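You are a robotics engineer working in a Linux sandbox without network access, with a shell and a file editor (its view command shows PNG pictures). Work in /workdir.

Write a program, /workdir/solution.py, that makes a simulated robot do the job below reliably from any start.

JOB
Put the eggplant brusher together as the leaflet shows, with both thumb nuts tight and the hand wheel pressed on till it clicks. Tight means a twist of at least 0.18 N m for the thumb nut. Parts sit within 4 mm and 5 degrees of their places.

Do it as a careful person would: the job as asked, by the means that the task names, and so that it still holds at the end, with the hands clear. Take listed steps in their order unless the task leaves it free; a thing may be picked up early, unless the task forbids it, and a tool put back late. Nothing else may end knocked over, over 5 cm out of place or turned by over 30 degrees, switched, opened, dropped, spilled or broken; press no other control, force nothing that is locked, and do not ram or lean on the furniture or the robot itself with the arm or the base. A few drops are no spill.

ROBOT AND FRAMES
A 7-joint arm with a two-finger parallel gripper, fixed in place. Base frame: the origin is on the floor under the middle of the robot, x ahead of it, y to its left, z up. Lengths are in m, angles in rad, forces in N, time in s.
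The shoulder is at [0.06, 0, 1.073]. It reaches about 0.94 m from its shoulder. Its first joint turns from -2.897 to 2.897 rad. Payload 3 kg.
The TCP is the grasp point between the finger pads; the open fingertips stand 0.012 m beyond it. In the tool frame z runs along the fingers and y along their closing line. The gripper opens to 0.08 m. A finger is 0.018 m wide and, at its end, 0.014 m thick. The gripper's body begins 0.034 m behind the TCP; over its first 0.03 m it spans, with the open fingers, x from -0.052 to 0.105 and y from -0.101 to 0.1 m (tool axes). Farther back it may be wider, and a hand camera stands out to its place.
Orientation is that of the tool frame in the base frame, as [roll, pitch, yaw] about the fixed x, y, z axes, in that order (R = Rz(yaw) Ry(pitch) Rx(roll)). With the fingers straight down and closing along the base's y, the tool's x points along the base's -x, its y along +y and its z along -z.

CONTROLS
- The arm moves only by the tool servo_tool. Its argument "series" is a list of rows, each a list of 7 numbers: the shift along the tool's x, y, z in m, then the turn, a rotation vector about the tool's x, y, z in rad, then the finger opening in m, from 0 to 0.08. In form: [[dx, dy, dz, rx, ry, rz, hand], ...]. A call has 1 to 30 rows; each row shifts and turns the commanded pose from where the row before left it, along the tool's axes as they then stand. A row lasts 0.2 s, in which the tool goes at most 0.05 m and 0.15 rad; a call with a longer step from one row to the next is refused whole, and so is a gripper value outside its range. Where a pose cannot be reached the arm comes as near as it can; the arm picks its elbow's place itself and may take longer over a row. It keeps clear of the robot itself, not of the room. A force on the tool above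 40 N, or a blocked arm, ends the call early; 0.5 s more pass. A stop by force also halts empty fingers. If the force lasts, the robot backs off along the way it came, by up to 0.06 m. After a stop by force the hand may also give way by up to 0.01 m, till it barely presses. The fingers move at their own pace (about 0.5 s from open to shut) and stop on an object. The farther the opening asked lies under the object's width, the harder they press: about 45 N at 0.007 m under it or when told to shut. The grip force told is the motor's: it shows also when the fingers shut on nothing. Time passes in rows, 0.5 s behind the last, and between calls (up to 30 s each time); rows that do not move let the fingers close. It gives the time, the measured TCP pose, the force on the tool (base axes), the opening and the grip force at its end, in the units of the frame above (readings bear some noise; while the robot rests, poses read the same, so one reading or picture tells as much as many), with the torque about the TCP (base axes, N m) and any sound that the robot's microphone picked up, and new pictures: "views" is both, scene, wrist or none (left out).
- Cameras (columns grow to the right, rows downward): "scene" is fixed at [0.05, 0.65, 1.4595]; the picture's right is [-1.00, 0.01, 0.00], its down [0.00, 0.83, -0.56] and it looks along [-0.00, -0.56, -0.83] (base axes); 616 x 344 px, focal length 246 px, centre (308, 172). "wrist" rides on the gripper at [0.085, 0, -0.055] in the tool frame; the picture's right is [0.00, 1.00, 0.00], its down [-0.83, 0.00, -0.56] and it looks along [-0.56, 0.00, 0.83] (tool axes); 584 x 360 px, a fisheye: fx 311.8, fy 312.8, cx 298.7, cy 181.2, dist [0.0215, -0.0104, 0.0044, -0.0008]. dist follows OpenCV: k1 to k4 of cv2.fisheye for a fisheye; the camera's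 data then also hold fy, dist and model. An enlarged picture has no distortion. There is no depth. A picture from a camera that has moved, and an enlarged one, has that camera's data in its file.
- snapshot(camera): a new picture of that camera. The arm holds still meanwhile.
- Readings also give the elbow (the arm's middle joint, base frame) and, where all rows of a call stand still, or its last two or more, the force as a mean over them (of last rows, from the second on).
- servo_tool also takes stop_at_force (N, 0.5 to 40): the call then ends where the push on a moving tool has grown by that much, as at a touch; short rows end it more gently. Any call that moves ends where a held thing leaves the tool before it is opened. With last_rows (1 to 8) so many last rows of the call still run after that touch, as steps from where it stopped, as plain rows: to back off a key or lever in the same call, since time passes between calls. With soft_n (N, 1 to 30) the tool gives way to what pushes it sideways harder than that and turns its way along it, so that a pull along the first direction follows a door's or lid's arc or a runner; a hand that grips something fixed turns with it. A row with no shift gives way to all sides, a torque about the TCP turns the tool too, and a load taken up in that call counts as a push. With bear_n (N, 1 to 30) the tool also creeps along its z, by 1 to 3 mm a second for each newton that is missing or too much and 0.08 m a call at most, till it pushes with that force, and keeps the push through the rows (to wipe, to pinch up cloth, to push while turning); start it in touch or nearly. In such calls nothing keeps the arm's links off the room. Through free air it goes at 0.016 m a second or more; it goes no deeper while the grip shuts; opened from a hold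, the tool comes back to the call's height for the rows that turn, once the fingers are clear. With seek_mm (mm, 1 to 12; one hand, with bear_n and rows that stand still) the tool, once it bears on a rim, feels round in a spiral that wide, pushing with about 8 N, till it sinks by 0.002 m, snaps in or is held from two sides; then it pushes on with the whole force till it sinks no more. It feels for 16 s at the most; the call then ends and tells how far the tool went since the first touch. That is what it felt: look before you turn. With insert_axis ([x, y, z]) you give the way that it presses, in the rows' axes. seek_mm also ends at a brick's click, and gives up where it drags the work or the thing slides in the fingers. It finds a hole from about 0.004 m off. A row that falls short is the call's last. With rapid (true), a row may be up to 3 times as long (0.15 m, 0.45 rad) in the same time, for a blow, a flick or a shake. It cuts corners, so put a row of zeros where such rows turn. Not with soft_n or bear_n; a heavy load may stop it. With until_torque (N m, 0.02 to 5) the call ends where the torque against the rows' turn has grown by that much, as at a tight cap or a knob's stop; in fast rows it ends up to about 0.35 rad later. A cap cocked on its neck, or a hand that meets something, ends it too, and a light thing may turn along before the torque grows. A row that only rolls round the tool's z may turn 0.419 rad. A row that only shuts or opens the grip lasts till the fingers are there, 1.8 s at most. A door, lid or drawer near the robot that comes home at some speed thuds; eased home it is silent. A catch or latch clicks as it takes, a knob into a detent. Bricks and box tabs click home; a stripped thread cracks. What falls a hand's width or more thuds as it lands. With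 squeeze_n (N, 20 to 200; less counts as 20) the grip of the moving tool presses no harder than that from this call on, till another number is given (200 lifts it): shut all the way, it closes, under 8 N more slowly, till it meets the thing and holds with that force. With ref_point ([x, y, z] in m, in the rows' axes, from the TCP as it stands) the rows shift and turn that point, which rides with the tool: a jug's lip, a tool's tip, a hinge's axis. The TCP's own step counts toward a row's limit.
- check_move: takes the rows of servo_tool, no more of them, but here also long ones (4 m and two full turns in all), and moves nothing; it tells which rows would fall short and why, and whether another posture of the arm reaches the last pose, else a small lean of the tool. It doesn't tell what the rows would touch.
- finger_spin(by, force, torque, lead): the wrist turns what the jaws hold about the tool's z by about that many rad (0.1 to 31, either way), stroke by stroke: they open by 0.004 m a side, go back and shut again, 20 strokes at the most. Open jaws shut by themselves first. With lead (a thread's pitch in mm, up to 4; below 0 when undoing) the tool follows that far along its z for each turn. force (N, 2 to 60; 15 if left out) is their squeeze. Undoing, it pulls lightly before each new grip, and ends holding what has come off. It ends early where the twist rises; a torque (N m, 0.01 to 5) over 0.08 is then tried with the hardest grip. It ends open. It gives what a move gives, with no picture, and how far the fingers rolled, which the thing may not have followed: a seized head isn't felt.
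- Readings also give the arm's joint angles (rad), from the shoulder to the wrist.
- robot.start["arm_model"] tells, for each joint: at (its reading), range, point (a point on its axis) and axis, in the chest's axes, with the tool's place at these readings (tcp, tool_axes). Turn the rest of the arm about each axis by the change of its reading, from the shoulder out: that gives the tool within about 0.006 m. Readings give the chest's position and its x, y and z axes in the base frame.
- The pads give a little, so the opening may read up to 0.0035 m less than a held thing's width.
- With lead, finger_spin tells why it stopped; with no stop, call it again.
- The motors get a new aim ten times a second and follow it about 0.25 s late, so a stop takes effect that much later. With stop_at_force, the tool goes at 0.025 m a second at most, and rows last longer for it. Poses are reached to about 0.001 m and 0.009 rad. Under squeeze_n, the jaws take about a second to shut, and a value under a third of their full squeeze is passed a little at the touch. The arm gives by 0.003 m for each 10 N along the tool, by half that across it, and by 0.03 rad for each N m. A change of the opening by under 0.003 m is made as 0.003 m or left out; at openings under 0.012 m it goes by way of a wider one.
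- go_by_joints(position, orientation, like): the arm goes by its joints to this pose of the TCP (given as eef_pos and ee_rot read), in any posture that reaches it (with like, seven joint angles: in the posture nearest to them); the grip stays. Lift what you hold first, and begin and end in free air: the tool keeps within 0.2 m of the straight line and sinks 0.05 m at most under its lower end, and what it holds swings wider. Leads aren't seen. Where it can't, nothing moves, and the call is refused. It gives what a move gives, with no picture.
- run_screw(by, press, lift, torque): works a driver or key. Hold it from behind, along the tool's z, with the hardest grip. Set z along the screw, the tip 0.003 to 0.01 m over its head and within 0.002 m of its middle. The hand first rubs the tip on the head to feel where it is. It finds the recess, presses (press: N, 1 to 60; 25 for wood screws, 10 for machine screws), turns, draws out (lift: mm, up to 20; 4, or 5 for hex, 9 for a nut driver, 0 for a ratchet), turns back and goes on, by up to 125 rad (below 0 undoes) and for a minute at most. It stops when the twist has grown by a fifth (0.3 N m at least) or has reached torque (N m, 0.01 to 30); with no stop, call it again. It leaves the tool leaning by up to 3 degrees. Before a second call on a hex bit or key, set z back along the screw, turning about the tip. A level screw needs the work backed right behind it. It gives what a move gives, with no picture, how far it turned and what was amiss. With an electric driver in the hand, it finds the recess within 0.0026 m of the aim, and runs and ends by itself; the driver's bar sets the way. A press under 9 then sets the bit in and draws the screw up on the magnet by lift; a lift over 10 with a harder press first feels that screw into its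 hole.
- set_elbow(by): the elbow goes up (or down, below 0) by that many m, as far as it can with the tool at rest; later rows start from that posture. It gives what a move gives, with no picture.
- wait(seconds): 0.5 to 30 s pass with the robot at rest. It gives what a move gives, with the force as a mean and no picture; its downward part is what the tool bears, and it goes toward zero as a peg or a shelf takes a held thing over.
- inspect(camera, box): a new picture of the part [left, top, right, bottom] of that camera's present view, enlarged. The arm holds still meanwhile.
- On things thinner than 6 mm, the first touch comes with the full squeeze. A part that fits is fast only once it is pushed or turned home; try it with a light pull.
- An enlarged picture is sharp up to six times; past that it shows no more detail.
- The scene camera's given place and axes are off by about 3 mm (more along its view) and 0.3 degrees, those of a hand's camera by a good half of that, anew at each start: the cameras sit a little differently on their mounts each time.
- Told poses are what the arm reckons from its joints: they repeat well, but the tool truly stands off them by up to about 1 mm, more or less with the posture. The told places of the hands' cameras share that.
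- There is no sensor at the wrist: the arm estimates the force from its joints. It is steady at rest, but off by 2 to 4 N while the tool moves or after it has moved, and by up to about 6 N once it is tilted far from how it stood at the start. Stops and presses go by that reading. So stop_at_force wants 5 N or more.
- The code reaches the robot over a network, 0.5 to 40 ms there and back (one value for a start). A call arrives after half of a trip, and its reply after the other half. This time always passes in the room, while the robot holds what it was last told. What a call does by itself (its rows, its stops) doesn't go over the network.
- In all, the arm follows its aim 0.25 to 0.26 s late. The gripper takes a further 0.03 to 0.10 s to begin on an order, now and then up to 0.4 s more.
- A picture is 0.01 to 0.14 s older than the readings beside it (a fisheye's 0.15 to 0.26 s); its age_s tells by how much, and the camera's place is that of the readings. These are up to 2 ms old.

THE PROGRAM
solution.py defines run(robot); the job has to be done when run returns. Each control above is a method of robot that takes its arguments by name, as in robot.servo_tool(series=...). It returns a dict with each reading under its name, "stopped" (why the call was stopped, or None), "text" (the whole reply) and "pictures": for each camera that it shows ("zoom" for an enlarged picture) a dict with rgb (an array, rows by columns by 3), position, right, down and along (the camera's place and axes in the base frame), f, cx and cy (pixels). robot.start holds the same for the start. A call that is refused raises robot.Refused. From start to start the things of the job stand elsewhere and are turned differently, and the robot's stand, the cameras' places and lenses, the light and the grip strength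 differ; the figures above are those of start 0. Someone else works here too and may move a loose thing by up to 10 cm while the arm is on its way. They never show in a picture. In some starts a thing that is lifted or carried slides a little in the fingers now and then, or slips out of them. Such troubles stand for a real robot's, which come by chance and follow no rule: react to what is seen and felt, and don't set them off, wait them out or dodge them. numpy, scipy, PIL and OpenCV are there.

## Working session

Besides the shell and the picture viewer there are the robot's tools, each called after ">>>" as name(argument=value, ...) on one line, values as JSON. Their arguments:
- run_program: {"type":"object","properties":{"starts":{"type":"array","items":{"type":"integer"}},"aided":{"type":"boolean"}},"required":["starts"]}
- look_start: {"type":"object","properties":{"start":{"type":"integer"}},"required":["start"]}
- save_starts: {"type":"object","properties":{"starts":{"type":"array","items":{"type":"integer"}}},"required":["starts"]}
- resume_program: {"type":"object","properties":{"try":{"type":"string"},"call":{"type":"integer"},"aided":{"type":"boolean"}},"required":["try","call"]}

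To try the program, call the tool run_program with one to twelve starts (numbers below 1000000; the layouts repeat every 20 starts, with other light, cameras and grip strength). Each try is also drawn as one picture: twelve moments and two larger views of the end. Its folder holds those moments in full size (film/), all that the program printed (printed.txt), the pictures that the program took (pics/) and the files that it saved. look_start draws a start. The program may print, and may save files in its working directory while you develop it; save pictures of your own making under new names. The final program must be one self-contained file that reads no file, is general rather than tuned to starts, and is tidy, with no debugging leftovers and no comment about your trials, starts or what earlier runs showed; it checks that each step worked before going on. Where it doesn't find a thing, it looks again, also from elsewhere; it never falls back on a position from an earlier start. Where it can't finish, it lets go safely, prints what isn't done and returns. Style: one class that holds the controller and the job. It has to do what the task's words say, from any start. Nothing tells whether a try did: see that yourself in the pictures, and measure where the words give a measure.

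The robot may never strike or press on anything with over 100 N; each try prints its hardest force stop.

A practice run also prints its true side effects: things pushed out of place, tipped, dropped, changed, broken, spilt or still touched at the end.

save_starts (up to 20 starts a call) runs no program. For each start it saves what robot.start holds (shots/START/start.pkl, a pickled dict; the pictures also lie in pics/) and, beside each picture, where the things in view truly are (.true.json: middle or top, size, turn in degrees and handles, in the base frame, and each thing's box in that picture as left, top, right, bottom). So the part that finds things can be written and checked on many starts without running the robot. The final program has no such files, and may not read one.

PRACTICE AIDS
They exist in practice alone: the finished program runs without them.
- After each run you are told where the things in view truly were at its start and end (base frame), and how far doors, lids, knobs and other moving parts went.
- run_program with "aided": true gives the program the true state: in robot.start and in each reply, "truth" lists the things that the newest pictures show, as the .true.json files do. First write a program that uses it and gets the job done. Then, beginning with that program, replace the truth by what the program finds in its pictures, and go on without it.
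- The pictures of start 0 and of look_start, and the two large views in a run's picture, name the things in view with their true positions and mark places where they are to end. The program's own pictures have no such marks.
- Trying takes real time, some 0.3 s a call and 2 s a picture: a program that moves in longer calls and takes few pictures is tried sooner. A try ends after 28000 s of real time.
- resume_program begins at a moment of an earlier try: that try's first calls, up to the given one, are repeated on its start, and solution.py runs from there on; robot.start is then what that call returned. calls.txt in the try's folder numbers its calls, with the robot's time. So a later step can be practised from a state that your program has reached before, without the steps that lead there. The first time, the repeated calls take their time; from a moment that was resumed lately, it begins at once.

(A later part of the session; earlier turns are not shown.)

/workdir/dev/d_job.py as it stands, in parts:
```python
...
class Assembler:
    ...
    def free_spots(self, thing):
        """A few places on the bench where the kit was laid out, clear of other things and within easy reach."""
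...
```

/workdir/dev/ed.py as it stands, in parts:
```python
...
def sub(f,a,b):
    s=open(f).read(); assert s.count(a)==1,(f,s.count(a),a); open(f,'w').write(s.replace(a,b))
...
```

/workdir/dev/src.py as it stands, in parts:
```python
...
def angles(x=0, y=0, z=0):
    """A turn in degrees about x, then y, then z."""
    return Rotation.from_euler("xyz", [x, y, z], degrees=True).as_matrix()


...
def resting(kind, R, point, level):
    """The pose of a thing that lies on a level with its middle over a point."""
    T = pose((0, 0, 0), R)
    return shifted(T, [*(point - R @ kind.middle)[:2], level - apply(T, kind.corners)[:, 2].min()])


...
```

```bash
cd /workdir && sed -n 420,800p dev/d_job.py
```

```text
        views = []
        for stops in rounds:
            for ahead, left, side in stops:
                views += self.look(self.centre + ahead * out + left * np.cross(UP, out), 0.25, 0.5, 74, start=side)
            self.chart(views)
            self.update(views)
            for least, thing in product((SURE, FOUND), self.things):
                if thing.T is None and not thing.seat:
                    if self.search(thing, views, np.arange(0, 0.1 if thing.dropped else 0.021, 0.004), least=least):
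                        self.take_note(thing, views)
            if all(t.T is not None for t in [self.frame, *wanted]):
                return
        for thing in self.things:
            thing.missed.clear()
        raise Setback("not found: " + ", ".join(t.name for t in [self.frame, *wanted] if t.T is None))

    def chart(self, views):
        """Adds what the views show of the bench top to its outline."""
        points = [bench_points(v, self.bench) for v in views] + [self.outline] * (self.outline is not None)
        if sum(map(len, points)) > 2:
            self.outline = hull(np.vstack(points))
        for view in views:
            self.mark_field(view)

    def take_note(self, thing, views):
        """What a newly found thing tells about its surroundings."""
        brushes = [t for t in self.things if t.name.endswith("brush") and t.T is not None]
        if thing is self.board:
            holder = self.centre if self.guard.T is None else self.guard.T[:3, 3]
            if apply(inv(thing.T), holder)[1] < 0:
                thing.T = thing.T @ pose(R=angles(z=180))
            back = thing.T[:3, 1] * np.sign(thing.T[:3, 1] @ (thing.T[:3, 3] - self.shoulder))
            edge = find_leaflet(views, self.centre, back)
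            if edge is not None:
                self.leaflet.T = edge @ pose(R=angles(x=-30))
            for view in views:
                self.mark_field(view)
        elif len(brushes) == 2 and not self.fixtures:
            centre = np.mean([t.T[:3, 3] for t in brushes], 0) * (1, 1, 0) + self.bench * UP
            yaw = np.degrees(np.arctan2(brushes[1].T[1, 0], brushes[1].T[0, 0]))
            self.fixtures.append(Bag(name="roller rest", kind=ROLLER_REST, T=pose(centre, angles(z=yaw))))

    def locate(self, thing):
        """Measures a thing and its neighbours from two sides."""
        kind = thing.kind
        middle, low = apply(thing.T, kind.middle), apply(thing.T, kind.corners)[:, 2].min() - self.bench
        views = self.look_at(thing)
        moved = self.update(views, thing)
        if not self.search(thing, views, np.arange(max(low - 0.02, 0), max(low, 0) + 0.02, 0.002), thing.T):
            thing.missed.append(middle)
            raise Setback(f"the {thing.name} is not where it was")
        level = levelled(kind, thing.T)
        if attitude_gap(kind, level, thing.T) < 3:
            sunk = max(self.ground(thing) - apply(level, kind.corners)[:, 2].min(), 0)
            thing.T = shifted(level, sunk * UP)
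            thing.T = self.remeasure(thing, views, (2, 2, 0.1 if sunk else 1, 0.1, 0.1, 2)).T
        if moved:
            T = thing.T
            self.survey([thing])
            if norm(thing.T[:3, 3] - T[:3, 3]) > 0.005:
                raise Setback(f"the {thing.name} has been moved")
            thing.T = T

    # ------------------------------------------------------------ choosing grips

    def room(self, poses, openings, around, ways=(np.zeros(3),)):
        """The hand's clearance at poses, backed off from them along its fingers, and shifted by other ways."""
        result = np.zeros(len(poses))
        for opening in np.unique(openings):
            some = poses[openings == opening]
            path = [shifted(some, -back * some[:, :3, 2]) for back in (0.012, 0.025)] + [shifted(some, w) for w in ways]
            result[openings == opening] = clearance(np.concatenate(path), hand(opening), around).reshape(len(path), -1).min(0)
        return result

    def screened(self, thing, tools):
        """At which poses of the tool other things stand between the hand camera and a part."""
        around = self.obstacles(thing.T[:3, 3], thing)
        points = apply(thing.T, thing.kind.middle) + 0.012 * np.array([[1, 0, 1], [-1, 0, 1], [0, 1, 1], [0, -1, 1]])
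        return np.array([behind_blocks(around, points, eye).any() for eye in (tools @ self.camera)[:, :3, 3]])

    def pick_costs(self, thing, picks, widths):
        """What it costs to take a thing with the tool at each pose, and how far to open beyond its width."""
        here = gather([(self.obstacles(thing.T[:3, 3], thing), np.eye(4)), (thing.kind.blocks, thing.T)])
        margins = np.array([0.012, 0.008, 0.005])
        costs = np.array([crowding(self.room(picks, widths + m, here), 0.0007) for m in margins])
        cost = costs.min(0)
        fine = np.flatnonzero(np.isfinite(cost))
        if len(fine):
            cost[fine] += 15 * self.screened(thing, picks[fine])
            cost[fine[~self.reaches(picks[fine], self.raised(picks[fine]))]] = np.inf
        return cost, margins[costs.argmin(0)]

    def put_costs(self, thing, puts, widths, entry):
        """What it costs to set a thing down with the tool at each pose, and how far to open beyond its width."""
        there = self.obstacles(puts[:, :3, 3], thing)
        margins = np.array([0.008, 0.0036])
        least, reserve = (-0.0018, 0) if thing is self.held else (-0.0008, RESERVE)
        costs = np.array([crowding(self.room(puts, widths + m, there, (0 * entry, entry)), least) for m in margins])
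        costs = costs / 2 + [[0], [3]]
        cost = costs.min(0)
        fine = np.flatnonzero(np.isfinite(cost))
        if len(fine):
            far = shifted(puts[fine], reserve * unit((puts[fine, :3, 3] - self.shoulder) * (1, 1, 0)))
            cost[fine[~self.reaches(far, shifted(far, entry), self.raised(far))]] = np.inf
        return cost, margins[costs.argmin(0)]

    def plan(self, thing, goals, extra, entry, slant=MOST_LEAN, tip=0):
        """The best grip and goal for a thing, which enters its goal from goal + entry; a held thing keeps its grip.

        tip: the thing is let go this many degrees off its goal, swung round the closing line, and settles by itself.
        """
        kind = thing.kind
        if thing is self.held:
            grips, widths, cost = inv(self.hold.T)[None], np.array([self.hold.width]), np.zeros(1)
            pick_cost = np.zeros(1)
        else:
            upright = lean(thing.T @ kind.grips) < MOST_LEAN
            grips, widths = kind.grips[upright], kind.widths[upright]
            cost = kind.costs[upright] + 0.6 * lean(thing.T @ grips)
            pick_cost = np.full(len(grips), np.nan)
        margins = np.zeros(len(grips))
        tipped = grips @ pose(R=angles(y=tip))
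        slants = np.degrees(np.arccos(np.clip(-goals[:, 2, :3] @ tipped[:, :3, 2].T, -1, 1)))
        slants[clearance(shifted(goals, entry), kind.blocks, self.obstacles(goals[:, :3, 3], thing)) < 0.001] = 180
        cost = cost + 0.8 * slants + extra[:, None]
        pairs = np.argwhere(slants < slant)[np.argsort(cost[slants < slant], kind="stable")]
        best = Bag(cost=np.inf)
        while len(pairs) and cost[tuple(pairs[0])] < best.cost:
            (g, i), pairs = pairs[:300].T, pairs[300:]
            new = np.unique(i[np.isnan(pick_cost[i])])
            if len(new):
                pick_cost[new], margins[new] = self.pick_costs(thing, thing.T @ grips[new], widths[new])
                pairs = pairs[~np.isinf(pick_cost[pairs[:, 1]])]
            total = cost[g, i] + pick_cost[i]
            g, i, total = (v[total < best.cost] for v in (g, i, total))
            if len(g):
                put_cost, release = self.put_costs(thing, goals[g] @ tipped[i], widths[i], entry)
                k = np.argmin(total + put_cost)
                if total[k] + put_cost[k] < best.cost:
                    g, i = g[k], i[k]
                    best = Bag(cost=total[k] + put_cost[k], goal=goals[g] @ tipped[i] @ inv(grips[i]), index=g,
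                               grip=grips[i], width=widths[i], margin=margins[i], release=release[k])
        return best if np.isfinite(best.cost) else None

    def plan_seat(self, thing, seat):
        goals = self.frame.T @ seat.poses
        return self.plan(thing, goals, 6 * (1 - goals[:, 2, 2]), self.frame.T[:3, :3] @ seat.entry,
                         seat.slant + 4 * (thing is self.held))

    def free_spots(self, thing):
        """A few places on the bench where the kit was laid out, clear of other things and within easy reach."""
        radius = thing.kind.size / 2
        x, y = np.meshgrid(*[np.arange(-0.4, 0.41, 0.02)] * 2)
        points = self.centre + np.c_[x.ravel(), y.ravel(), 0 * x.ravel()]
        points = points[self.on_bench(points, radius + 0.02) & within(self.area, points, radius - 0.07)]
        around = gather([(t.kind.blocks, t.T) for t in self.others(thing)])
        local = np.einsum("nmi,mij->nmj", points[:, None] - around.centres, around.axes)
        gaps = norm(np.maximum(np.abs(local) - around.halves, 0), axis=2) - radius
        tall = block_corners(around)[..., 2].max(1) > self.bench + 0.05
        merit = (np.minimum(gaps.min(1), 0.03) + 0.5 * np.minimum(gaps[:, tall].min(1), 0.1)
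                 - 0.4 * np.maximum(np.abs(norm((points - self.shoulder)[:, :2], axis=1) - 0.54) - 0.1, 0))
        merit[gaps.min(1) < 0.005] = -np.inf
        spots = []
        while len(spots) < 3 and np.isfinite(merit).any():
            spots.append(points[np.argmax(merit)])
            merit[norm(points - spots[-1], axis=1) < 0.05] = -np.inf
        return spots

    def serves(self, thing, T, seat):
        """Whether a thing could be taken for its seat if it lay at a pose."""
        truth = thing.T, self.held
        thing.T, self.held = T, None
        plan = self.plan_seat(thing, seat)
        thing.T, self.held = truth
        return plan is not None

    def plan_aside(self, thing, seat, tumble=True):
        """A move to a free spot from which the thing can be taken for its seat, or else as near to that as can be.

        tumble: a thing that lies the right way up may be laid down in another way.
        """
        kind = thing.kind
        now = levelled(kind, self.tool @ self.hold.T if thing is self.held else thing.T)[:3, :3]
        homes = seat.poses[:1] if kind.axis != 0 else seat.poses[::len(seat.poses) // 7 + 1]
        rests = kind.rests[:1] if favour(kind, now) and not tumble else kind.rests[:2]
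        ways = [(150.0 * j, R @ home[:3, :3]) for j, R in enumerate(rests) for home in homes]
        choices = list(product(enumerate(self.free_spots(thing)), ways + [(400.0, now)],
                               range(0, 360, 30 if kind.axis == 0 else 15)))
        if not choices:
            return None
        goals = np.array([resting(kind, angles(z=yaw) @ R, spot, self.bench) for (_, spot), (_, R), yaw in choices])
        costs = np.array([8 * i + cost for (i, _), (cost, _), _ in choices])
        plans = [self.plan(thing, goals, costs, 0.02 * UP)]
        while plans[-1] and costs[plans[-1].index] < 150 and len(plans) < 12:
            goal = plans[-1].goal
            if self.serves(thing, goal, seat):
                return plans[-1]
            costs[[norm((T - goal)[:3, 3]) < 0.02 and attitude_gap(kind, T, goal) < 5 for T in goals]] = np.inf
            plans.append(self.plan(thing, goals, costs, 0.02 * UP))
        if len(plans) > 1:
            return plans[len(thing.trail) % (len(plans) - 1)]
        if not plans[0] or not kind.steady:
            return plans[0]
        plans += [self.plan(thing, goals, costs + 30, 0.02 * UP, tip=tip) for tip in (kind.steady, -kind.steady)]
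        best = min(filter(None, plans), key=lambda plan: plan.cost)
        best.goal = shifted(best.goal, (self.bench - apply(best.goal, kind.corners)[:, 2].min()) * UP)
        return best

    def plan_drag(self, thing, plumb):
        """Where to bear on a thing with the shut fingers, and which way to slide it into the open.

        What would topple or roll far is left alone; plumb: so is a nut on its side, and the fingers don't lean.
        """
        kind = thing.kind
        rolls = kind.axis is not None and abs(thing.T[2, kind.axis]) < 0.5
        if np.ptp(apply(thing.T, kind.corners)[:, 2]) > 0.035 or thing.name == "pan" or rolls and plumb:
            return None
        centre = apply(thing.T, kind.middle)
        around = self.obstacles(centre, thing)
        lifted = shifted(thing.T, 0.0025 * UP)
        least = min(clearance(lifted[None], kind.blocks, around)[0], 0.0015) - 0.0007
        picks = thing.T @ kind.grips
        good = np.argsort(kind.costs + lean(picks))[:40]
        options = []
        for heading in range(0, 360, 12):
            ways = np.arange(0.005, 0.141, 0.005)[:, None] * angles(z=heading)[:, 0]
            gaps = np.minimum.accumulate(clearance(shifted(np.tile(lifted, (len(ways), 1, 1)), ways), kind.blocks, around))
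            free = (gaps > least) & self.on_bench(apply(thing.T, kind.corners) + ways[:, None], 0.01).all(1)
            for way, gap in zip(ways[free][3::3], gaps[free][3::3]):
                room = self.room(shifted(picks[good], way), kind.widths[good] + 0.008, around).max()
                been = any(norm(centre + way - place) < 0.02 for place in thing.trail)
                far = max(norm((centre + way - self.shoulder)[:2]) - 0.7, 0)
                rolled = norm(np.cross(way, thing.T[:3, kind.axis])) if rolls else 0
                options.append((min(room, 0.008) + 0.5 * min(gap, 0.002) - 0.025 * norm(way) - 0.02 * been
                                - 0.1 * far - 0.1 * rolled, way))
        over = fingertips_on(thing, [(0, 0)] if plumb else [*product((0, 12, -12, 20, -20), (0, 4, -4)),
                                                            *product([0], (12, -12, 25, -25))])
        for worth, way in sorted(options, key=lambda o: -o[0])[:20]:
            touches = shifted(over, -0.004 * unit(way))  # borne on behind its middle, it won't trip forward
            room = self.room(touches, np.zeros(len(touches)), around, [share * way for share in (0, 0.33, 0.67, 1)])
            cost = crowding(room, 0.002 * plumb) + lean(touches) - 500 * np.minimum(room, 0.015)
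            fine = np.flatnonzero(np.isfinite(cost))
            if len(fine):
                fine = fine[self.reaches(touches[fine], shifted(touches[fine], way), self.raised(touches[fine]))]
            if len(fine):
                return Bag(cost=-5000 * worth, touch=touches[fine[np.argmin(cost[fine])]], way=way)
        return None

    def spare(self, thing, seat, frames):
        """For poses of the frame: the reach and the room left over when a part is brought to its seat plumb."""
        radii = np.arange(0.5, 1, 0.002)
        ladder = np.array([pose((self.shoulder[0] + r, self.shoulder[1], self.bench + 0.09), DOWN) for r in radii])
        span = radii[self.reaches(ladder)].max() - RESERVE
        kind, home = seat.kind, max(seat.poses, key=lambda T: T[2, 2])
        around = self.obstacles(frames[:, :3, 3], thing, *self.carried(self.frame))
        before = frames @ shifted(home, seat.entry)
        best = np.full(len(frames), -np.inf)
        good = np.argsort(kind.costs + 1.4 * lean(home @ kind.grips), kind="stable")[:80]
        room = self.room(home @ kind.grips[good], kind.widths[good] + 0.0036, self.frame_blocks(), (0 * UP, seat.entry))
        for i in good[room > min(room.max() - MM, 0)][:6]:
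            tools = np.concatenate([frames @ home, before]) @ kind.grips[i]
            reach = span - norm((tools[:, :3, 3] - self.shoulder)[:, :2], axis=1)
            room = clearance(tools, hand(kind.widths[i] + 0.008), around)
            best = np.maximum(best, np.minimum(reach, room).reshape(2, -1).min(0))
        return np.minimum(best, clearance(before, kind.blocks, around))

    def plan_shift(self, thing, seat):
        """A move of the frame that leaves more to spare at a seat."""
        return self.plan_pull(lambda frames: self.spare(thing, seat, frames)).first

    def plan_retreat(self, thing, seat):
        """A move of the frame that makes room for the hand to grip a part beside it, or else to drag it."""
        def leeway(frames):
            poses = (inv(frames)[:, None] @ tools[fine]).reshape(-1, 4, 4)
            room = self.room(poses, np.tile(openings[fine], len(frames)), self.frame_blocks()).reshape(len(frames), -1)
            return np.minimum(room.max(1), self.spare(thing, seat, frames) + 0.003)

        kind, around = thing.kind, self.obstacles(thing.T[:3, 3], thing, *self.carried(self.frame))
        good = np.argsort(kind.costs + lean(thing.T @ kind.grips), kind="stable")[:60]
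        over = fingertips_on(thing, [(0, 0)])
        for tools, openings in ((thing.T @ kind.grips[good], kind.widths[good] + 0.008), (over, np.zeros(len(over)))):
            fine = np.flatnonzero((self.room(tools, openings, around) > 0.002) & self.reaches(tools, self.raised(tools)))
            fine = fine[:12]
            best = self.plan_pull(leeway) if len(fine) else None
            if best and best.leeway > 0.002:
                return best.first
        return None

    def frame_blocks(self):
        return gather([(self.frame.kind.blocks, np.eye(4))] + [(t.kind.blocks, t.home) for t in self.things if t.seat])

    def pulls(self, T):
        """The pulls at its walls that the frame has room for if it stands at a pose; it swings round as it follows."""
        frame, kind = self.frame, self.frame.kind
        grips = kind.grips[lean(T @ kind.grips) < 35]
        truth, frame.T = frame.T, T
        body, around = self.frame_blocks(), self.obstacles(T[:3, 3], *self.carried(frame))
        costs, margins = self.pick_costs(frame, T @ grips, np.full(len(grips), kind.widths[0]))
        frame.T = truth
        costs += lean(T @ grips)
        lifted = shifted(T, 0.007 * UP)
        least = min(clearance(lifted[None], body, around)[0] - 0.001, 0.005)
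        ways = np.array([length * angles(z=a)[:, 0] for length in np.arange(0.01, 0.061, 0.01) for a in range(0, 360, 15)])
        for spot in np.unique(grips[np.isfinite(costs), :3, 3], axis=0):
            i = np.argmin(np.where(norm(grips[:, :3, 3] - spot, axis=1) < MM, costs, np.inf))
            pick = T @ grips[i]
            arm = (pick - T)[:3, 3] * (1, 1, 0)
            moves = np.array([[pose(pick[:3, 3] + s * way, turn(s * np.cross(arm, way) / (arm @ arm + FRAME_DRAG ** 2)))
                               @ pose(-pick[:3, 3]) for way in ways] for s in (0.33, 0.67, 1)])
            gaps = np.minimum(clearance((moves @ lifted).reshape(-1, 4, 4), body, around),
                              clearance((moves @ pick).reshape(-1, 4, 4), hand(0.03), around)).reshape(3, -1).min(0)
            middles = (moves[-1] @ T)[:, :3, 3]
            fine = (gaps > least) & self.on_bench(middles, 0.11) & (norm(middles - self.centre, axis=1) < 0.15)
            for k in np.flatnonzero(fine & self.reaches(moves[-1] @ pick)):
                yield Bag(cost=0, grip=grips[i], width=kind.widths[0], margin=margins[i], move=moves[-1, k],
                          effort=0.0005 + 0.03 * norm(ways[k]))

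    def plan_pull(self, leeway):
        """The first of the few short pulls at the frame that gain most leeway."""
        now = leeway(self.frame.T[None])[0]
        best = Bag(T=self.frame.T, first=None, effort=0.0, leeway=now, worth=now + 0.0015)
        front = [best]
        for depth in range(5):
            if best.leeway > (0.001 if depth else 0.004):
                break
            reached = [Bag(T=pull.move @ node.T, first=node.first or pull, effort=node.effort + pull.effort)
                       for node in front for pull in self.pulls(node.T)]
            for first in range(0, len(reached), 200):
                some = reached[first:first + 200]
                for node, value in zip(some, leeway(np.array([node.T for node in some]))):
                    node.leeway, node.worth = value, min(value, 0.012) - node.effort
            front = []
            for node in sorted(reached, key=lambda node: -node.worth):
                if len(front) < 6 and all(norm((node.T - other.T)[:3] * (0.1, 0.1, 0, 1)) > 0.04 for other in front):
                    front.append(node)
            best = max([best] + front, key=lambda node: node.worth)
        return best

    def next_move(self, thing, seat):
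        """The best thing to do with a loose part, as (cost, action, plan)."""
        remedies = [(self.fetch, self.plan_seat, seat), (self.shift_frame, self.plan_shift, seat),
                    (self.lay_aside, self.plan_aside, seat, False), (self.drag, self.plan_drag, True),
                    (self.shift_frame, self.plan_retreat, seat), (self.drag, self.plan_drag, False),
                    (self.lay_aside, self.plan_aside, seat, True)]
        for rank, (action, planner, *arguments) in enumerate(remedies):
            plan = planner(thing, *arguments)
            if plan:
                return 1000 * rank + plan.cost, action, plan
        return np.inf, None, None

    # ------------------------------------------------------------ handling parts

    def grasp(self, thing, plan):
        """Looks once more from just above, and grips the thing."""
        self.set_opening(plan.width + plan.margin)
        self.travel(shifted(backed(thing.T @ plan.grip), 0.04 * UP))
        thing.T = self.still_there(thing)
        self.creep(backed(thing.T @ plan.grip))
        self.creep(thing.T @ plan.grip)
        self.set_opening(0)
        if not max(plan.width - 0.0045, 0.0007) < self.state["finger_gap"] < plan.width + 0.003:
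            self.set_opening(plan.width + plan.margin)
            raise Setback(f"the fingers missed the {thing.name}")

    def take_hold(self, thing, plan):
        """Grips a part and notes how it looks between the fingers, so that a slide will show."""
        self.grasp(thing, plan)
        miss = apply(inv(self.tool), (thing.T @ plan.grip)[:3, 3]) * (1, 0, 1)
        T = shifted(inv(plan.grip), miss)
        self.held = thing
        self.hold = Bag(T=T, seen=T, origin=thing.T, gap=self.state["finger_gap"], width=plan.width, tries=0)
        if self.screened(thing, self.tool[None])[0]:
            return
        if self.check_hold(-0.05) < 0.3:
            self.let_go(plan.margin)
            raise Setback(f"the {thing.name} is not between the fingers as it should be")
        if norm(apply(self.hold.T, thing.kind.middle) - apply(T, thing.kind.middle)) < 0.004:
            self.hold.T = T

    def pick(self, thing, plan):
        self.take_hold(thing, plan)
```

```bash
cd /workdir && sed -n 800,1140p dev/d_job.py
```

```text
        self.take_hold(thing, plan)
        if not self.glide(shifted(self.aim, 0.03 * UP), step=0.005, stop_at_force=15):
            self.let_go(plan.margin)
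            raise Setback(f"the {thing.name} does not come free")

    def still_there(self, thing):
        view = self.picture(apply(thing.T, thing.kind.middle), thing.kind.size / 2 + 0.02)
        fit = self.remeasure(thing, [view], (1, 1, 0.3, 0.2, 0.2, 0.7))
        if fit.denied or norm(fit.T[:3, 3] - thing.T[:3, 3]) > 0.003:
            raise Setback(f"the {thing.name} has been moved")
        return fit.T

    def check_hold(self, doubt=0.05):
        """Sees how the held thing has moved in the fingers; gives the share of its edges that bear that out."""
        kind, hold = self.held.kind, self.hold
        view = self.picture(apply(self.tool @ hold.T, kind.middle), kind.size / 2 + 0.015)
        around = [(t.kind.blocks, t.T) for t in self.others()]
        T, share = follow_hold(view, kind, self.tool @ hold.seen, self.tool, around, doubt)
        hold.T, hold.seen = inv(self.tool) @ T @ inv(hold.seen) @ hold.T, inv(self.tool) @ T
        return share

    def sight_frame(self, views):
        """Measures the frame anew, and searches round its place if it fits poorly there; tells whether it was seen."""
        if self.held:
            for view in views:
                load = view.told @ inv(self.camera) @ self.hold.T
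                view.near = gather([(view.near, np.eye(4)), (self.held.kind.blocks, load)])
        fit = self.remeasure(self.frame, views, STANDING)
        if fit.quality < 0.6:
            find = detect(views, self.frame.kind, self.beside(self.frame), self.bench, LEVEL, guess=self.frame.T,
                          like=self.station)
            if find and find.quality > fit.quality + 0.15:
                self.frame.T = pose(find.T[:3, 3] * (1, 1, 0) + self.bench * UP, levelled(self.frame.kind, find.T)[:3, :3])
                fit = self.remeasure(self.frame, views, STANDING)
        if fit.quality > 0.35:
            self.frame.T = fit.T
        return fit.quality > 0.35

    def let_go(self, margin):
        self.held.T, self.held = self.tool @ self.hold.T, None
        self.set_opening(self.hold.width + margin)
        self.move(backed(self.aim), step=0.005)
        self.rise()

    def set_down(self, plan):
        """Lowers the held thing onto the bench till it touches; after a setback from higher up."""
        self.carry(shifted(plan.goal, 0.025 * min(self.tries, 2) * UP) @ inv(self.hold.T))
        self.check_hold()
        put = plan.goal @ inv(self.hold.T)
        if self.glide(shifted(put, 0.008 * UP), step=0.005, stop_at_force=9):
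            self.glide(shifted(put, -0.003 * UP), step=0.002, stop_at_force=6)
        self.let_go(plan.release)

    def fetch(self, thing, plan):
        """Takes up a part for its seat; one that is already part of the way in is only gripped."""
        if any(self.started(thing.T, seat) for seat in SEATS if seat.kind is thing.kind):
            self.take_hold(thing, plan)
        else:
            self.pick(thing, plan)

    def lay_aside(self, thing, plan):
        thing.trail.append(apply(thing.T, thing.kind.middle))
        self.pick(thing, plan)
        self.set_down(plan)

    def drag(self, thing, plan):
        thing.trail.append(apply(thing.T, thing.kind.middle))
        self.set_opening(0)
        self.travel(shifted(plan.touch, 0.06 * UP))
        self.still_there(thing)
        self.creep(shifted(plan.touch, 0.006 * UP))
        if not self.glide(shifted(plan.touch, -0.006 * UP), step=0.001, stop_at_force=5):
            self.glide(shifted(self.aim, -0.002 * UP))
            self.glide(shifted(self.aim, plan.way), step=0.005, stop_at_force=15)
        thing.T = shifted(thing.T, (self.tool - plan.touch)[:3, 3] * (1, 1, 0))
        self.move(backed(self.aim), step=0.005)
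        self.rise()

    def shift_frame(self, _, plan):
        """Draws the frame over the bench by a wall; the arm gives under the pull, so it aims a little beyond."""
        self.grasp(self.frame, plan)
        start, goal = self.aim, plan.move @ self.aim
        self.glide(blend(start, goal, 1 + 0.004 / norm((goal - start)[:3, 3])), step=0.003)
        self.glide(self.tool)
        self.frame.T = self.station = plan.move @ self.frame.T
        self.set_opening(plan.width + plan.margin)
        self.move(backed(self.aim), step=0.005)
        self.locate(self.frame)

    def tool_at(self, seat, home, out):
        """The tool's pose with the held thing so far out of its seat."""
        return self.frame.T @ shifted(home, -out * seat.way) @ inv(self.hold.T)

    def shortfall(self, seat, home):
        return (home[:3, 3] - (inv(self.frame.T) @ self.tool @ self.hold.T)[:3, 3]) @ seat.way

    def present(self, seat, home):
        """Brings the held thing just before its seat, in line with it."""
        out = seat.depth + 0.008
        self.carry(self.tool_at(seat, home, out))
        before = self.frame.T
        if not self.sight_frame([self.picture(apply(before, home[:3, 3] * (0.7, 0.5, 0) + 0.06 * UP), 0.12)]):
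            if not self.sight_frame(self.look(apply(before, self.frame.kind.corners), 0.24, 0.42, 61, 2,
                                              but=self.carried(self.frame))):
                self.frame.T = None
                raise Setback("the frame is not where it was")
            self.carry(self.tool_at(seat, home, out))
        if norm((self.frame.T - before)[:3, 3]) > 0.008:
            raise Setback("the frame has been moved")
        self.check_hold()
        self.creep(pose(self.tool_at(seat, home, out)[:3, 3] * (1, 1, 0) + self.aim[2, 3] * UP,
                        self.tool_at(seat, home, out)[:3, :3]))
        self.creep(self.tool_at(seat, home, out))
        self.check_hold()
        self.creep(self.tool_at(seat, home, out - 0.004))

    def slot_in(self, seat, home):
        """Slides the held guard down its two slots; caught at one end, it swings in the fingers and is tried again."""
        seen = inv(self.hold.T) @ self.hold.seen
        for x, y in ((0, 0), (1.6, 0), (-1.6, 0), (0, 1.5), (0, -1.5), (3.2, 0), (-3.2, 0)):
            line = home @ drawn(x - np.clip(seen[0, 3] / MM, -1, 1), y, 0)
            for out in (seat.depth + 0.003, seat.depth - 0.009, -0.003):
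                before = self.hold.T
                self.glide(self.tool_at(seat, line, out), step=0.002, stop_at_force=6)
                if out < seat.depth:
                    self.check_hold()
                    if (self.shortfall(seat, home) > max(out, 0) + seat.slack
                            or attitude_gap(seat.kind, before, self.hold.T) > 2.5):
                        break
            else:
                return
            self.draw_back(seat, home)
            if not self.held:
                break
        raise Setback(f"the {seat.name} does not go into its slots")

    def insert(self, seat, home):
        """Feeds the held thing in; where it catches it feels for the way, and failing that draws back."""
        self.glide(self.tool_at(seat, home, -0.003), step=0.002, stop_at_force=7)
        if self.shortfall(seat, home) > seat.slack:
            axis = self.aim[:3, :3].T @ self.frame.T[:3, :3] @ seat.way
            self.call("servo_tool", series=[[0, 0, 0, 0, 0, 0, 0]] * 3, bear_n=9, seek_mm=3, insert_axis=axis.tolist())
            self.aim = self.tool
            self.glide(shifted(self.aim, self.aim[:3, :3] @ axis * (self.shortfall(seat, home) + 0.003)),
                       step=0.002, stop_at_force=7)
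        if self.shortfall(seat, home) > seat.slack:
            self.draw_back(seat, home)
            raise Setback(f"the {seat.name} does not go in")

    def draw_back(self, seat, home):
        out = seat.depth + 0.008 - self.shortfall(seat, home)
        if not self.glide(shifted(self.aim, self.frame.T[:3, :3] @ seat.way * -out), step=0.003, stop_at_force=12):
            self.let_go(0.006)

    def tighten(self, seat):
        """Spins the held nut down its stud till it is tight."""
        nut, self.held = self.held, None
        nut.T = self.tool @ self.hold.T
        for _ in range(7):
            tight = "rose to the torque" in str(self.call("finger_spin", by=31, lead=PITCH, torque=TWIST))
            self.aim, self.opening = self.tool, self.state["finger_gap"]
            if self.arm["range"][6][1] - self.state["joint angles"][6] < 0.15:
                self.glide(self.aim @ pose(R=angles(z=-90)))
            if tight:
                break
        self.move(backed(self.aim), step=0.005)
        if not tight:
            raise Setback(f"the {seat.name} does not come tight")

    def press_on(self, seat, home):
        """Pushes the held wheel along its shaft, bit by bit, till it clicks."""
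        way = self.frame.T[:3, :3] @ seat.way
        for _ in range(30):
            if self.clicked or self.shortfall(seat, home) < -0.006 or -way @ self.state["force"] > 35:
                break
            self.glide(shifted(self.aim, 0.001 * way))
        if not self.clicked:
            self.draw_back(seat, home)
            raise Setback(f"the {seat.name} does not click")
        self.glide(pose(self.tool[:3, 3], self.aim[:3, :3]))

    def confirm(self, thing, seat, home):
        """Looks at a part that has been put in; if it sits in its place, it belongs to the frame from now on."""
        kind = thing.kind
        thing.T = self.frame.T @ home
        views = self.look_at(thing, least=0.1)
        self.sight_frame(views)
        thing.T = goal = self.frame.T @ home
        fit = self.remeasure(thing, views, (3, 3, 3, 3, 3, 3))
        thing.T, thing.dropped = fit.T, True
        if fit.score < FOUND - 0.1 or norm(apply(fit.T, kind.middle) - apply(goal, kind.middle)) > 0.003 \
                or attitude_gap(kind, fit.T, goal) > 4:
            raise Setback(f"the {seat.name} does not sit in its place")
        thing.seat, thing.home = seat, inv(self.frame.T) @ fit.T
        self.frame.kind = joined(self.frame.kind, kind, thing.home)

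    # ------------------------------------------------------------ the job

    def set_up(self):
        if self.station is None:
            wide = self.find_frame()
            self.calibrate()
            self.station, self.centre = self.frame.T, self.frame.T[:3, 3]
            self.chart(wide)
        kit = [t for t in self.things if t.name != "packet"]
        self.survey(kit)
        self.area = hull(np.vstack([apply(t.T, t.kind.corners) for t in kit]))

    def take(self, seat):
        """Grips a part for a seat; one that can't be taken so as to go in is first moved into the open."""
        loose = [t for t in self.things if t.kind is seat.kind and not t.seat]
        if self.frame.T is None or any(t.T is None for t in loose):
            self.survey(loose)
        for _ in range(10):
            thing = min(loose, key=lambda t: self.urgency(t, seat)) if len(loose) > 1 else loose[0]
            self.locate(thing)
            _, action, plan = self.next_move(thing, seat)
            if not plan:
                break
            action(thing, plan)
            if self.held:
                return
        raise Setback(f"the {thing.name} can't be brought to lie so that it can be taken")

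    def urgency(self, thing, seat):
        """Of two like parts the one that is in the way comes first, else the one that is easier to take."""
        if thing.T is None:
            return np.inf
        return self.next_move(thing, seat)[0] - 9000 * self.started(thing.T, seat) - 500 * thing.dropped

    def started(self, T, seat):
        """Whether a part at a pose is already in line with its seat and part of the way in."""
        local = inv(self.frame.T) @ T
        short = seat.poses[0][:3, 3] - local[:3, 3]
        return (norm(np.cross(short, seat.way)) < 0.002 and short @ seat.way < seat.depth - 0.003
                and min(attitude_gap(seat.kind, local, home) for home in seat.poses) < 4)

    def fit_part(self, seat):
        if self.held and (self.frame.T is None or self.hold.tries > 1 or not self.plan_seat(self.held, seat)):
            self.put_away(seat)
        if not self.held:
            self.take(seat)
        thing, plan = self.held, self.plan_seat(self.held, seat)
        if not plan:
            raise Setback(f"the {thing.name} does not sit well in the fingers")
        home = seat.poses[plan.index]
        self.hold.tries += 1
        self.clicked = False
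        if not self.started(self.tool @ self.hold.T, seat):
            self.present(seat, home)
        if thing is self.guard:
            self.slot_in(seat, home)
        else:
            self.insert(seat, home)
        if thing.name == "wheel":
            self.press_on(seat, home)
        if thing.name == "nut":
            self.tighten(seat)
        else:
            self.let_go(plan.release)
        self.confirm(thing, seat, home)

    def put_away(self, seat):
        """Frees the hand by putting back what it holds, or by laying it on the bench."""
        plan = self.plan(self.held, self.hold.origin[None], np.zeros(1), 0.02 * UP) or self.plan_aside(self.held, seat)
        if not plan:
            raise Setback(f"there is no room to lay the {self.held.name} down")
        self.set_down(plan)

    def recover(self):
        """Gets the hand back into free air."""
        self.aim = self.tool
        if self.held:
            self.glide(shifted(self.aim, 0.02 * UP), step=0.005, stop_at_force=15)
            self.check_hold()
        else:
            if self.raised(self.aim)[2, 3] > self.aim[2, 3] + 0.05:
                self.glide(backed(self.aim), step=0.005)
            self.rise()

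    def persist(self, step, *arguments):
        """Tries a step again and again; tells whether it worked."""
        for self.tries in range(TRIES):
            try:
                if self.tries:
                    self.recover()
                step(*arguments)
                return True
            except (Setback, self.robot.Refused) as setback:
                print(setback)
        return False

    def clear_away(self):
        """Lays down what may still be held, in the end just where it is, and lifts the hand clear."""
        if self.held and self.tries < TRIES - 2:
            self.put_away(next(seat for seat in SEATS if seat.kind is self.held.kind))
        elif self.held:
            self.glide(shifted(self.aim, (self.bench - self.aim[2, 3]) * UP), step=0.005, stop_at_force=6)
            self.let_go(0.008)
        self.aim = self.tool
        self.rise()

    def assemble(self):
        remaining = list(SEATS)
        if self.persist(self.set_up):
            while remaining and self.persist(self.fit_part, remaining[0]):
                print(f"The {remaining.pop(0).name} is in place.")
        self.persist(self.clear_away)
        print("Not done: " + ", ".join(seat.name for seat in remaining) if remaining else "The brusher is assembled.")


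def backed(T):
    """A tool pose drawn back along the fingers."""
    return shifted(T, -0.025 * T[:3, 2])


def fingertips_on(thing, leans):
    """Tool poses all round with the shut fingertips on top of a thing, leaning by pairs of angles."""
    top = np.r_[apply(thing.T, thing.kind.middle)[:2], apply(thing.T, thing.kind.corners)[:, 2].max()]
    return np.array([pose(top, angles(z=heading) @ angles(x=x, y=y) @ DOWN) @ drawn(8 * np.sign(y), 13 * np.sign(x), -13)
                     for x, y in leans for heading in range(0, 360, 10)])


def levelled(kind, T):
    """The pose turned about the thing's middle into the nearest of the ways in which it lies flat."""
    if kind.axis is None:
        up = max(np.r_[T[:3, :3].T, -T[:3, :3].T], key=lambda v: v[2])
    else:
        axis = T[:3, kind.axis]
        up = axis * np.sign(axis[2]) if abs(axis[2]) > 0.7 else unit(UP - axis * axis[2])
    R = turn(unit(np.cross(up, UP)) * np.arccos(min(up[2], 1))) @ T[:3, :3]
    return pose(apply(T, kind.middle) - R @ kind.middle, R)


def crowding(room, least):
    """The cost of passing things this closely."""
    return np.where(room > least, np.maximum(0.004 - room, 0) * 8000, np.inf)


def run(robot):
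    Assembler(robot).assemble()
```

```bash
cd /workdir && cat dev/sim.py dev/sim2.py; cat dev/ed.py; cat mk.sh
```

```text
exec(open('/workdir/dev/off.py').read())
def solve(a,seat,verbose=False):
    """ideal execution of take() for a seat"""
    loose=[t for t in a.things if t.kind is seat.kind and not t.seat and t.T is not None]; steps=[]
    for _ in range(10):
        t=min(loose,key=lambda t:a.urgency(t,seat)) if len(loose)>1 else loose[0]
        cost,act,p=a.next_move(t,seat)
        if not p or len(t.trail)>3: return steps+["STUCK"]
        n=act.__name__
        if n=='fetch':
            t.seat,t.home=seat,seat.poses[p.index]; return steps+['ok%.0f'%p.cost]
        if n=='shift_frame': m=inv(a.frame.T)@p.move@a.frame.T; a.frame.T=p.move@a.frame.T; steps.append('shift%s/%.0f'%(np.round(m[:2,3]*1000),np.degrees(turn_vector(m[:3,:3]))[2]))
        if n=='lay_aside': t.trail.append(apply(t.T,t.kind.middle)); t.T=resting(t.kind,levelled(t.kind,p.goal)[:3,:3],apply(p.goal,t.kind.middle),a.bench); steps.append('aside%.0f'%p.cost)
        if n=='drag': t.trail.append(apply(t.T,t.kind.middle)); t.T=shifted(t.T,p.way); steps.append('drag%.0f/%.0f'%(norm(p.way)*1000,p.cost))
    return steps+['LOOP']
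def first(run):
    return load(run,min(int(f.split('_')[-1][:-4]) for f in glob.glob(glob.glob('/workdir/runs/%s*'%run)[0]+'/state_*')))
if __name__=='__main__':
    for run in sys.argv[1:]:
        a=first(run); t0=time.time(); print(run,[' '.join(solve(a,s)) for s in SEATS],'%.0fs'%(time.time()-t0),flush=True)
exec(open('/workdir/dev/sim3.py').read().rsplit('if __name__',1)[0])
rng=np.random.default_rng(int(sys.argv[1])); name=sys.argv[2]; N=int(sys.argv[3]); fails=[]; res=[]
RESTS={'keeper':[np.eye(3),np.eye(3),angles(y=90),angles(y=-90),angles(y=180)],'nut':[np.eye(3),angles(y=90),angles(y=180)],'wheel':[np.eye(3),angles(y=90),angles(y=-90)],'short brush':[np.eye(3)],'drive brush':[np.eye(3)],'pan':[np.eye(3)]}
for it in range(N):
    run=RUNS[rng.integers(20)]; a=first(run)
    seat=[s for s in SEATS if s.kind is PARTS[name]][0]
    for s in SEATS[:SEATS.index(seat)]:
        t=[t for t in a.things if t.kind is s.kind and not t.seat][0]; t.seat,t.home=s,max(s.poses,key=lambda T:T[2,2])
    ts=[t for t in a.things if t.kind is seat.kind]; t=ts[0]
    for o in ts[1:]: o.T=None
    while True:
        k=rng.integers(len(RESTS[name])); p=apply(a.frame.T,(rng.uniform(-.25,.25),rng.uniform(-.22,.1),0)); R=angles(z=rng.uniform(0,360))@RESTS[name][k]
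        around=a.obstacles(p,t); T=resting(t.kind,R,p,a.bench)
        if (np.abs(apply(inv(a.board.T),apply(T,t.kind.corners))[:,:2])<(.165,.047)).all(): T=shifted(T,.008*UP)
        loc=apply(inv(a.frame.T),p)
        if clearance(shifted(T,.0035*UP)[None],t.kind.blocks,around)[0]>.002 and a.on_bench(apply(T,t.kind.corners),.01).all() and norm((p-a.shoulder)[:2])<.85: break
    t.T=T; r=solve(a,seat); res.append(len(r))
    if not r[-1].startswith('ok') or len(r)>4: print(run[-3:],'rest',k,np.round(loc[:2]*1000),'yaw %.0f'%np.degrees(np.arctan2(*(inv(a.frame.T)@T)[1::-1,1])),'r %.2f'%norm((p-a.shoulder)[:2]),' '.join(r),flush=True)
print(name,np.bincount(res))
V='/workdir/dev/c_vision.py'; P='/workdir/dev/b_parts.py'; J='/workdir/dev/d_job.py'; G='/workdir/dev/a_geometry.py'; H='/workdir/dev/hook.py'
def sub(f,a,b):
    s=open(f).read(); assert s.count(a)==1,(f,s.count(a),a); open(f,'w').write(s.replace(a,b))
def between(f,a,b,new):
    """replace from the start of a up to (not including) b"""
    s=open(f).read(); assert s.count(a)==1,(f,s.count(a),a); i=s.index(a); j=s.index(b,i+1) if b else len(s); open(f,'w').write(s[:i]+new+s[j:])
#!/bin/sh
cd /workdir; cat dev/a_geometry.py dev/b_parts.py dev/c_vision.py dev/d_job.py > dev/src.py
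if [ "$1" = final ]; then cp dev/src.py solution.py; else cat dev/src.py dev/hook.py $1 > solution.py; fi
python3 -m py_compile solution.py
```

```bash
cd /workdir && export OMP_NUM_THREADS=1 && python3 - <<'E'
exec(open('dev/ed.py').read())
sub(J,"""        ways = [(150.0 * j, R @ home[:3, :3]) for j, R in enumerate(rests) for home in homes]
        choices = list(product(enumerate(self.free_spots(thing)), ways + [(400.0, now)],
                               range(0, 360, 30 if kind.axis == 0 else 15)))
        if not choices:
            return None
        goals = np.array([resting(kind, angles(z=yaw) @ R, spot, self.bench) for (_, spot), (_, R), yaw in choices])
        costs = np.array([8 * i + cost for (i, _), (cost, _), _ in choices])
""","""        yaws = range(0, 360, 30 if kind.axis == 0 else 15)
        ways = [(150.0 * j, angles(z=yaw) @ R @ home[:3, :3])
                for j, R in enumerate(rests) for home in homes for yaw in yaws]
        ways += [(400 + 0.1 * abs(yaw - 75), angles(z=yaw) @ now) for yaw in yaws]  # as it lies, but facing anew
        choices = list(product(enumerate(self.free_spots(thing)), ways))
        if not choices:
            return None
        goals = np.array([resting(kind, R, spot, self.bench) for (_, spot), (_, R) in choices])
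        costs = np.array([8 * i + cost for (i, _), (cost, _) in choices])
""")
E
sed -i 's/len(t.trail)>3/len(t.trail)>6/' dev/sim.py; ./mk.sh; (timeout 550 python3 dev/sim2.py 1 keeper 40 > /tmp/k1.txt &  timeout 550 python3 dev/sim2.py 2 keeper 40 > /tmp/k2.txt; wait); cat /tmp/k1.txt /tmp/k2.txt
```

```text
278 rest 4 [-144.   46.] yaw 158 r 0.64 drag35/-4 aside466 aside426 aside425 aside267 aside164 ok89
289 rest 2 [ 161. -124.] yaw -168 r 0.81 drag65/0 aside422 aside421 aside422 aside420 aside420 aside420 STUCK
keeper [ 0  9 17  6  6  0  0  1  1]
278 rest 2 [-149.   63.] yaw 20 r 0.65 aside494 aside424 aside420 aside422 aside251 aside164 ok89
289 rest 4 [-152. -165.] yaw 29 r 0.84 drag140/-0 aside420 aside422 aside261 aside172 aside164 aside164 STUCK
287 rest 2 [126.  45.] yaw 128 r 0.74 shift[-35.  -5.]/-16 drag95/-18 aside420 aside248 ok96
282 rest 2 [222. -31.] yaw 112 r 0.64 aside420 aside422 aside420 aside248 ok78
keeper [ 0  9 15  4  8  2  0  1  1]
```

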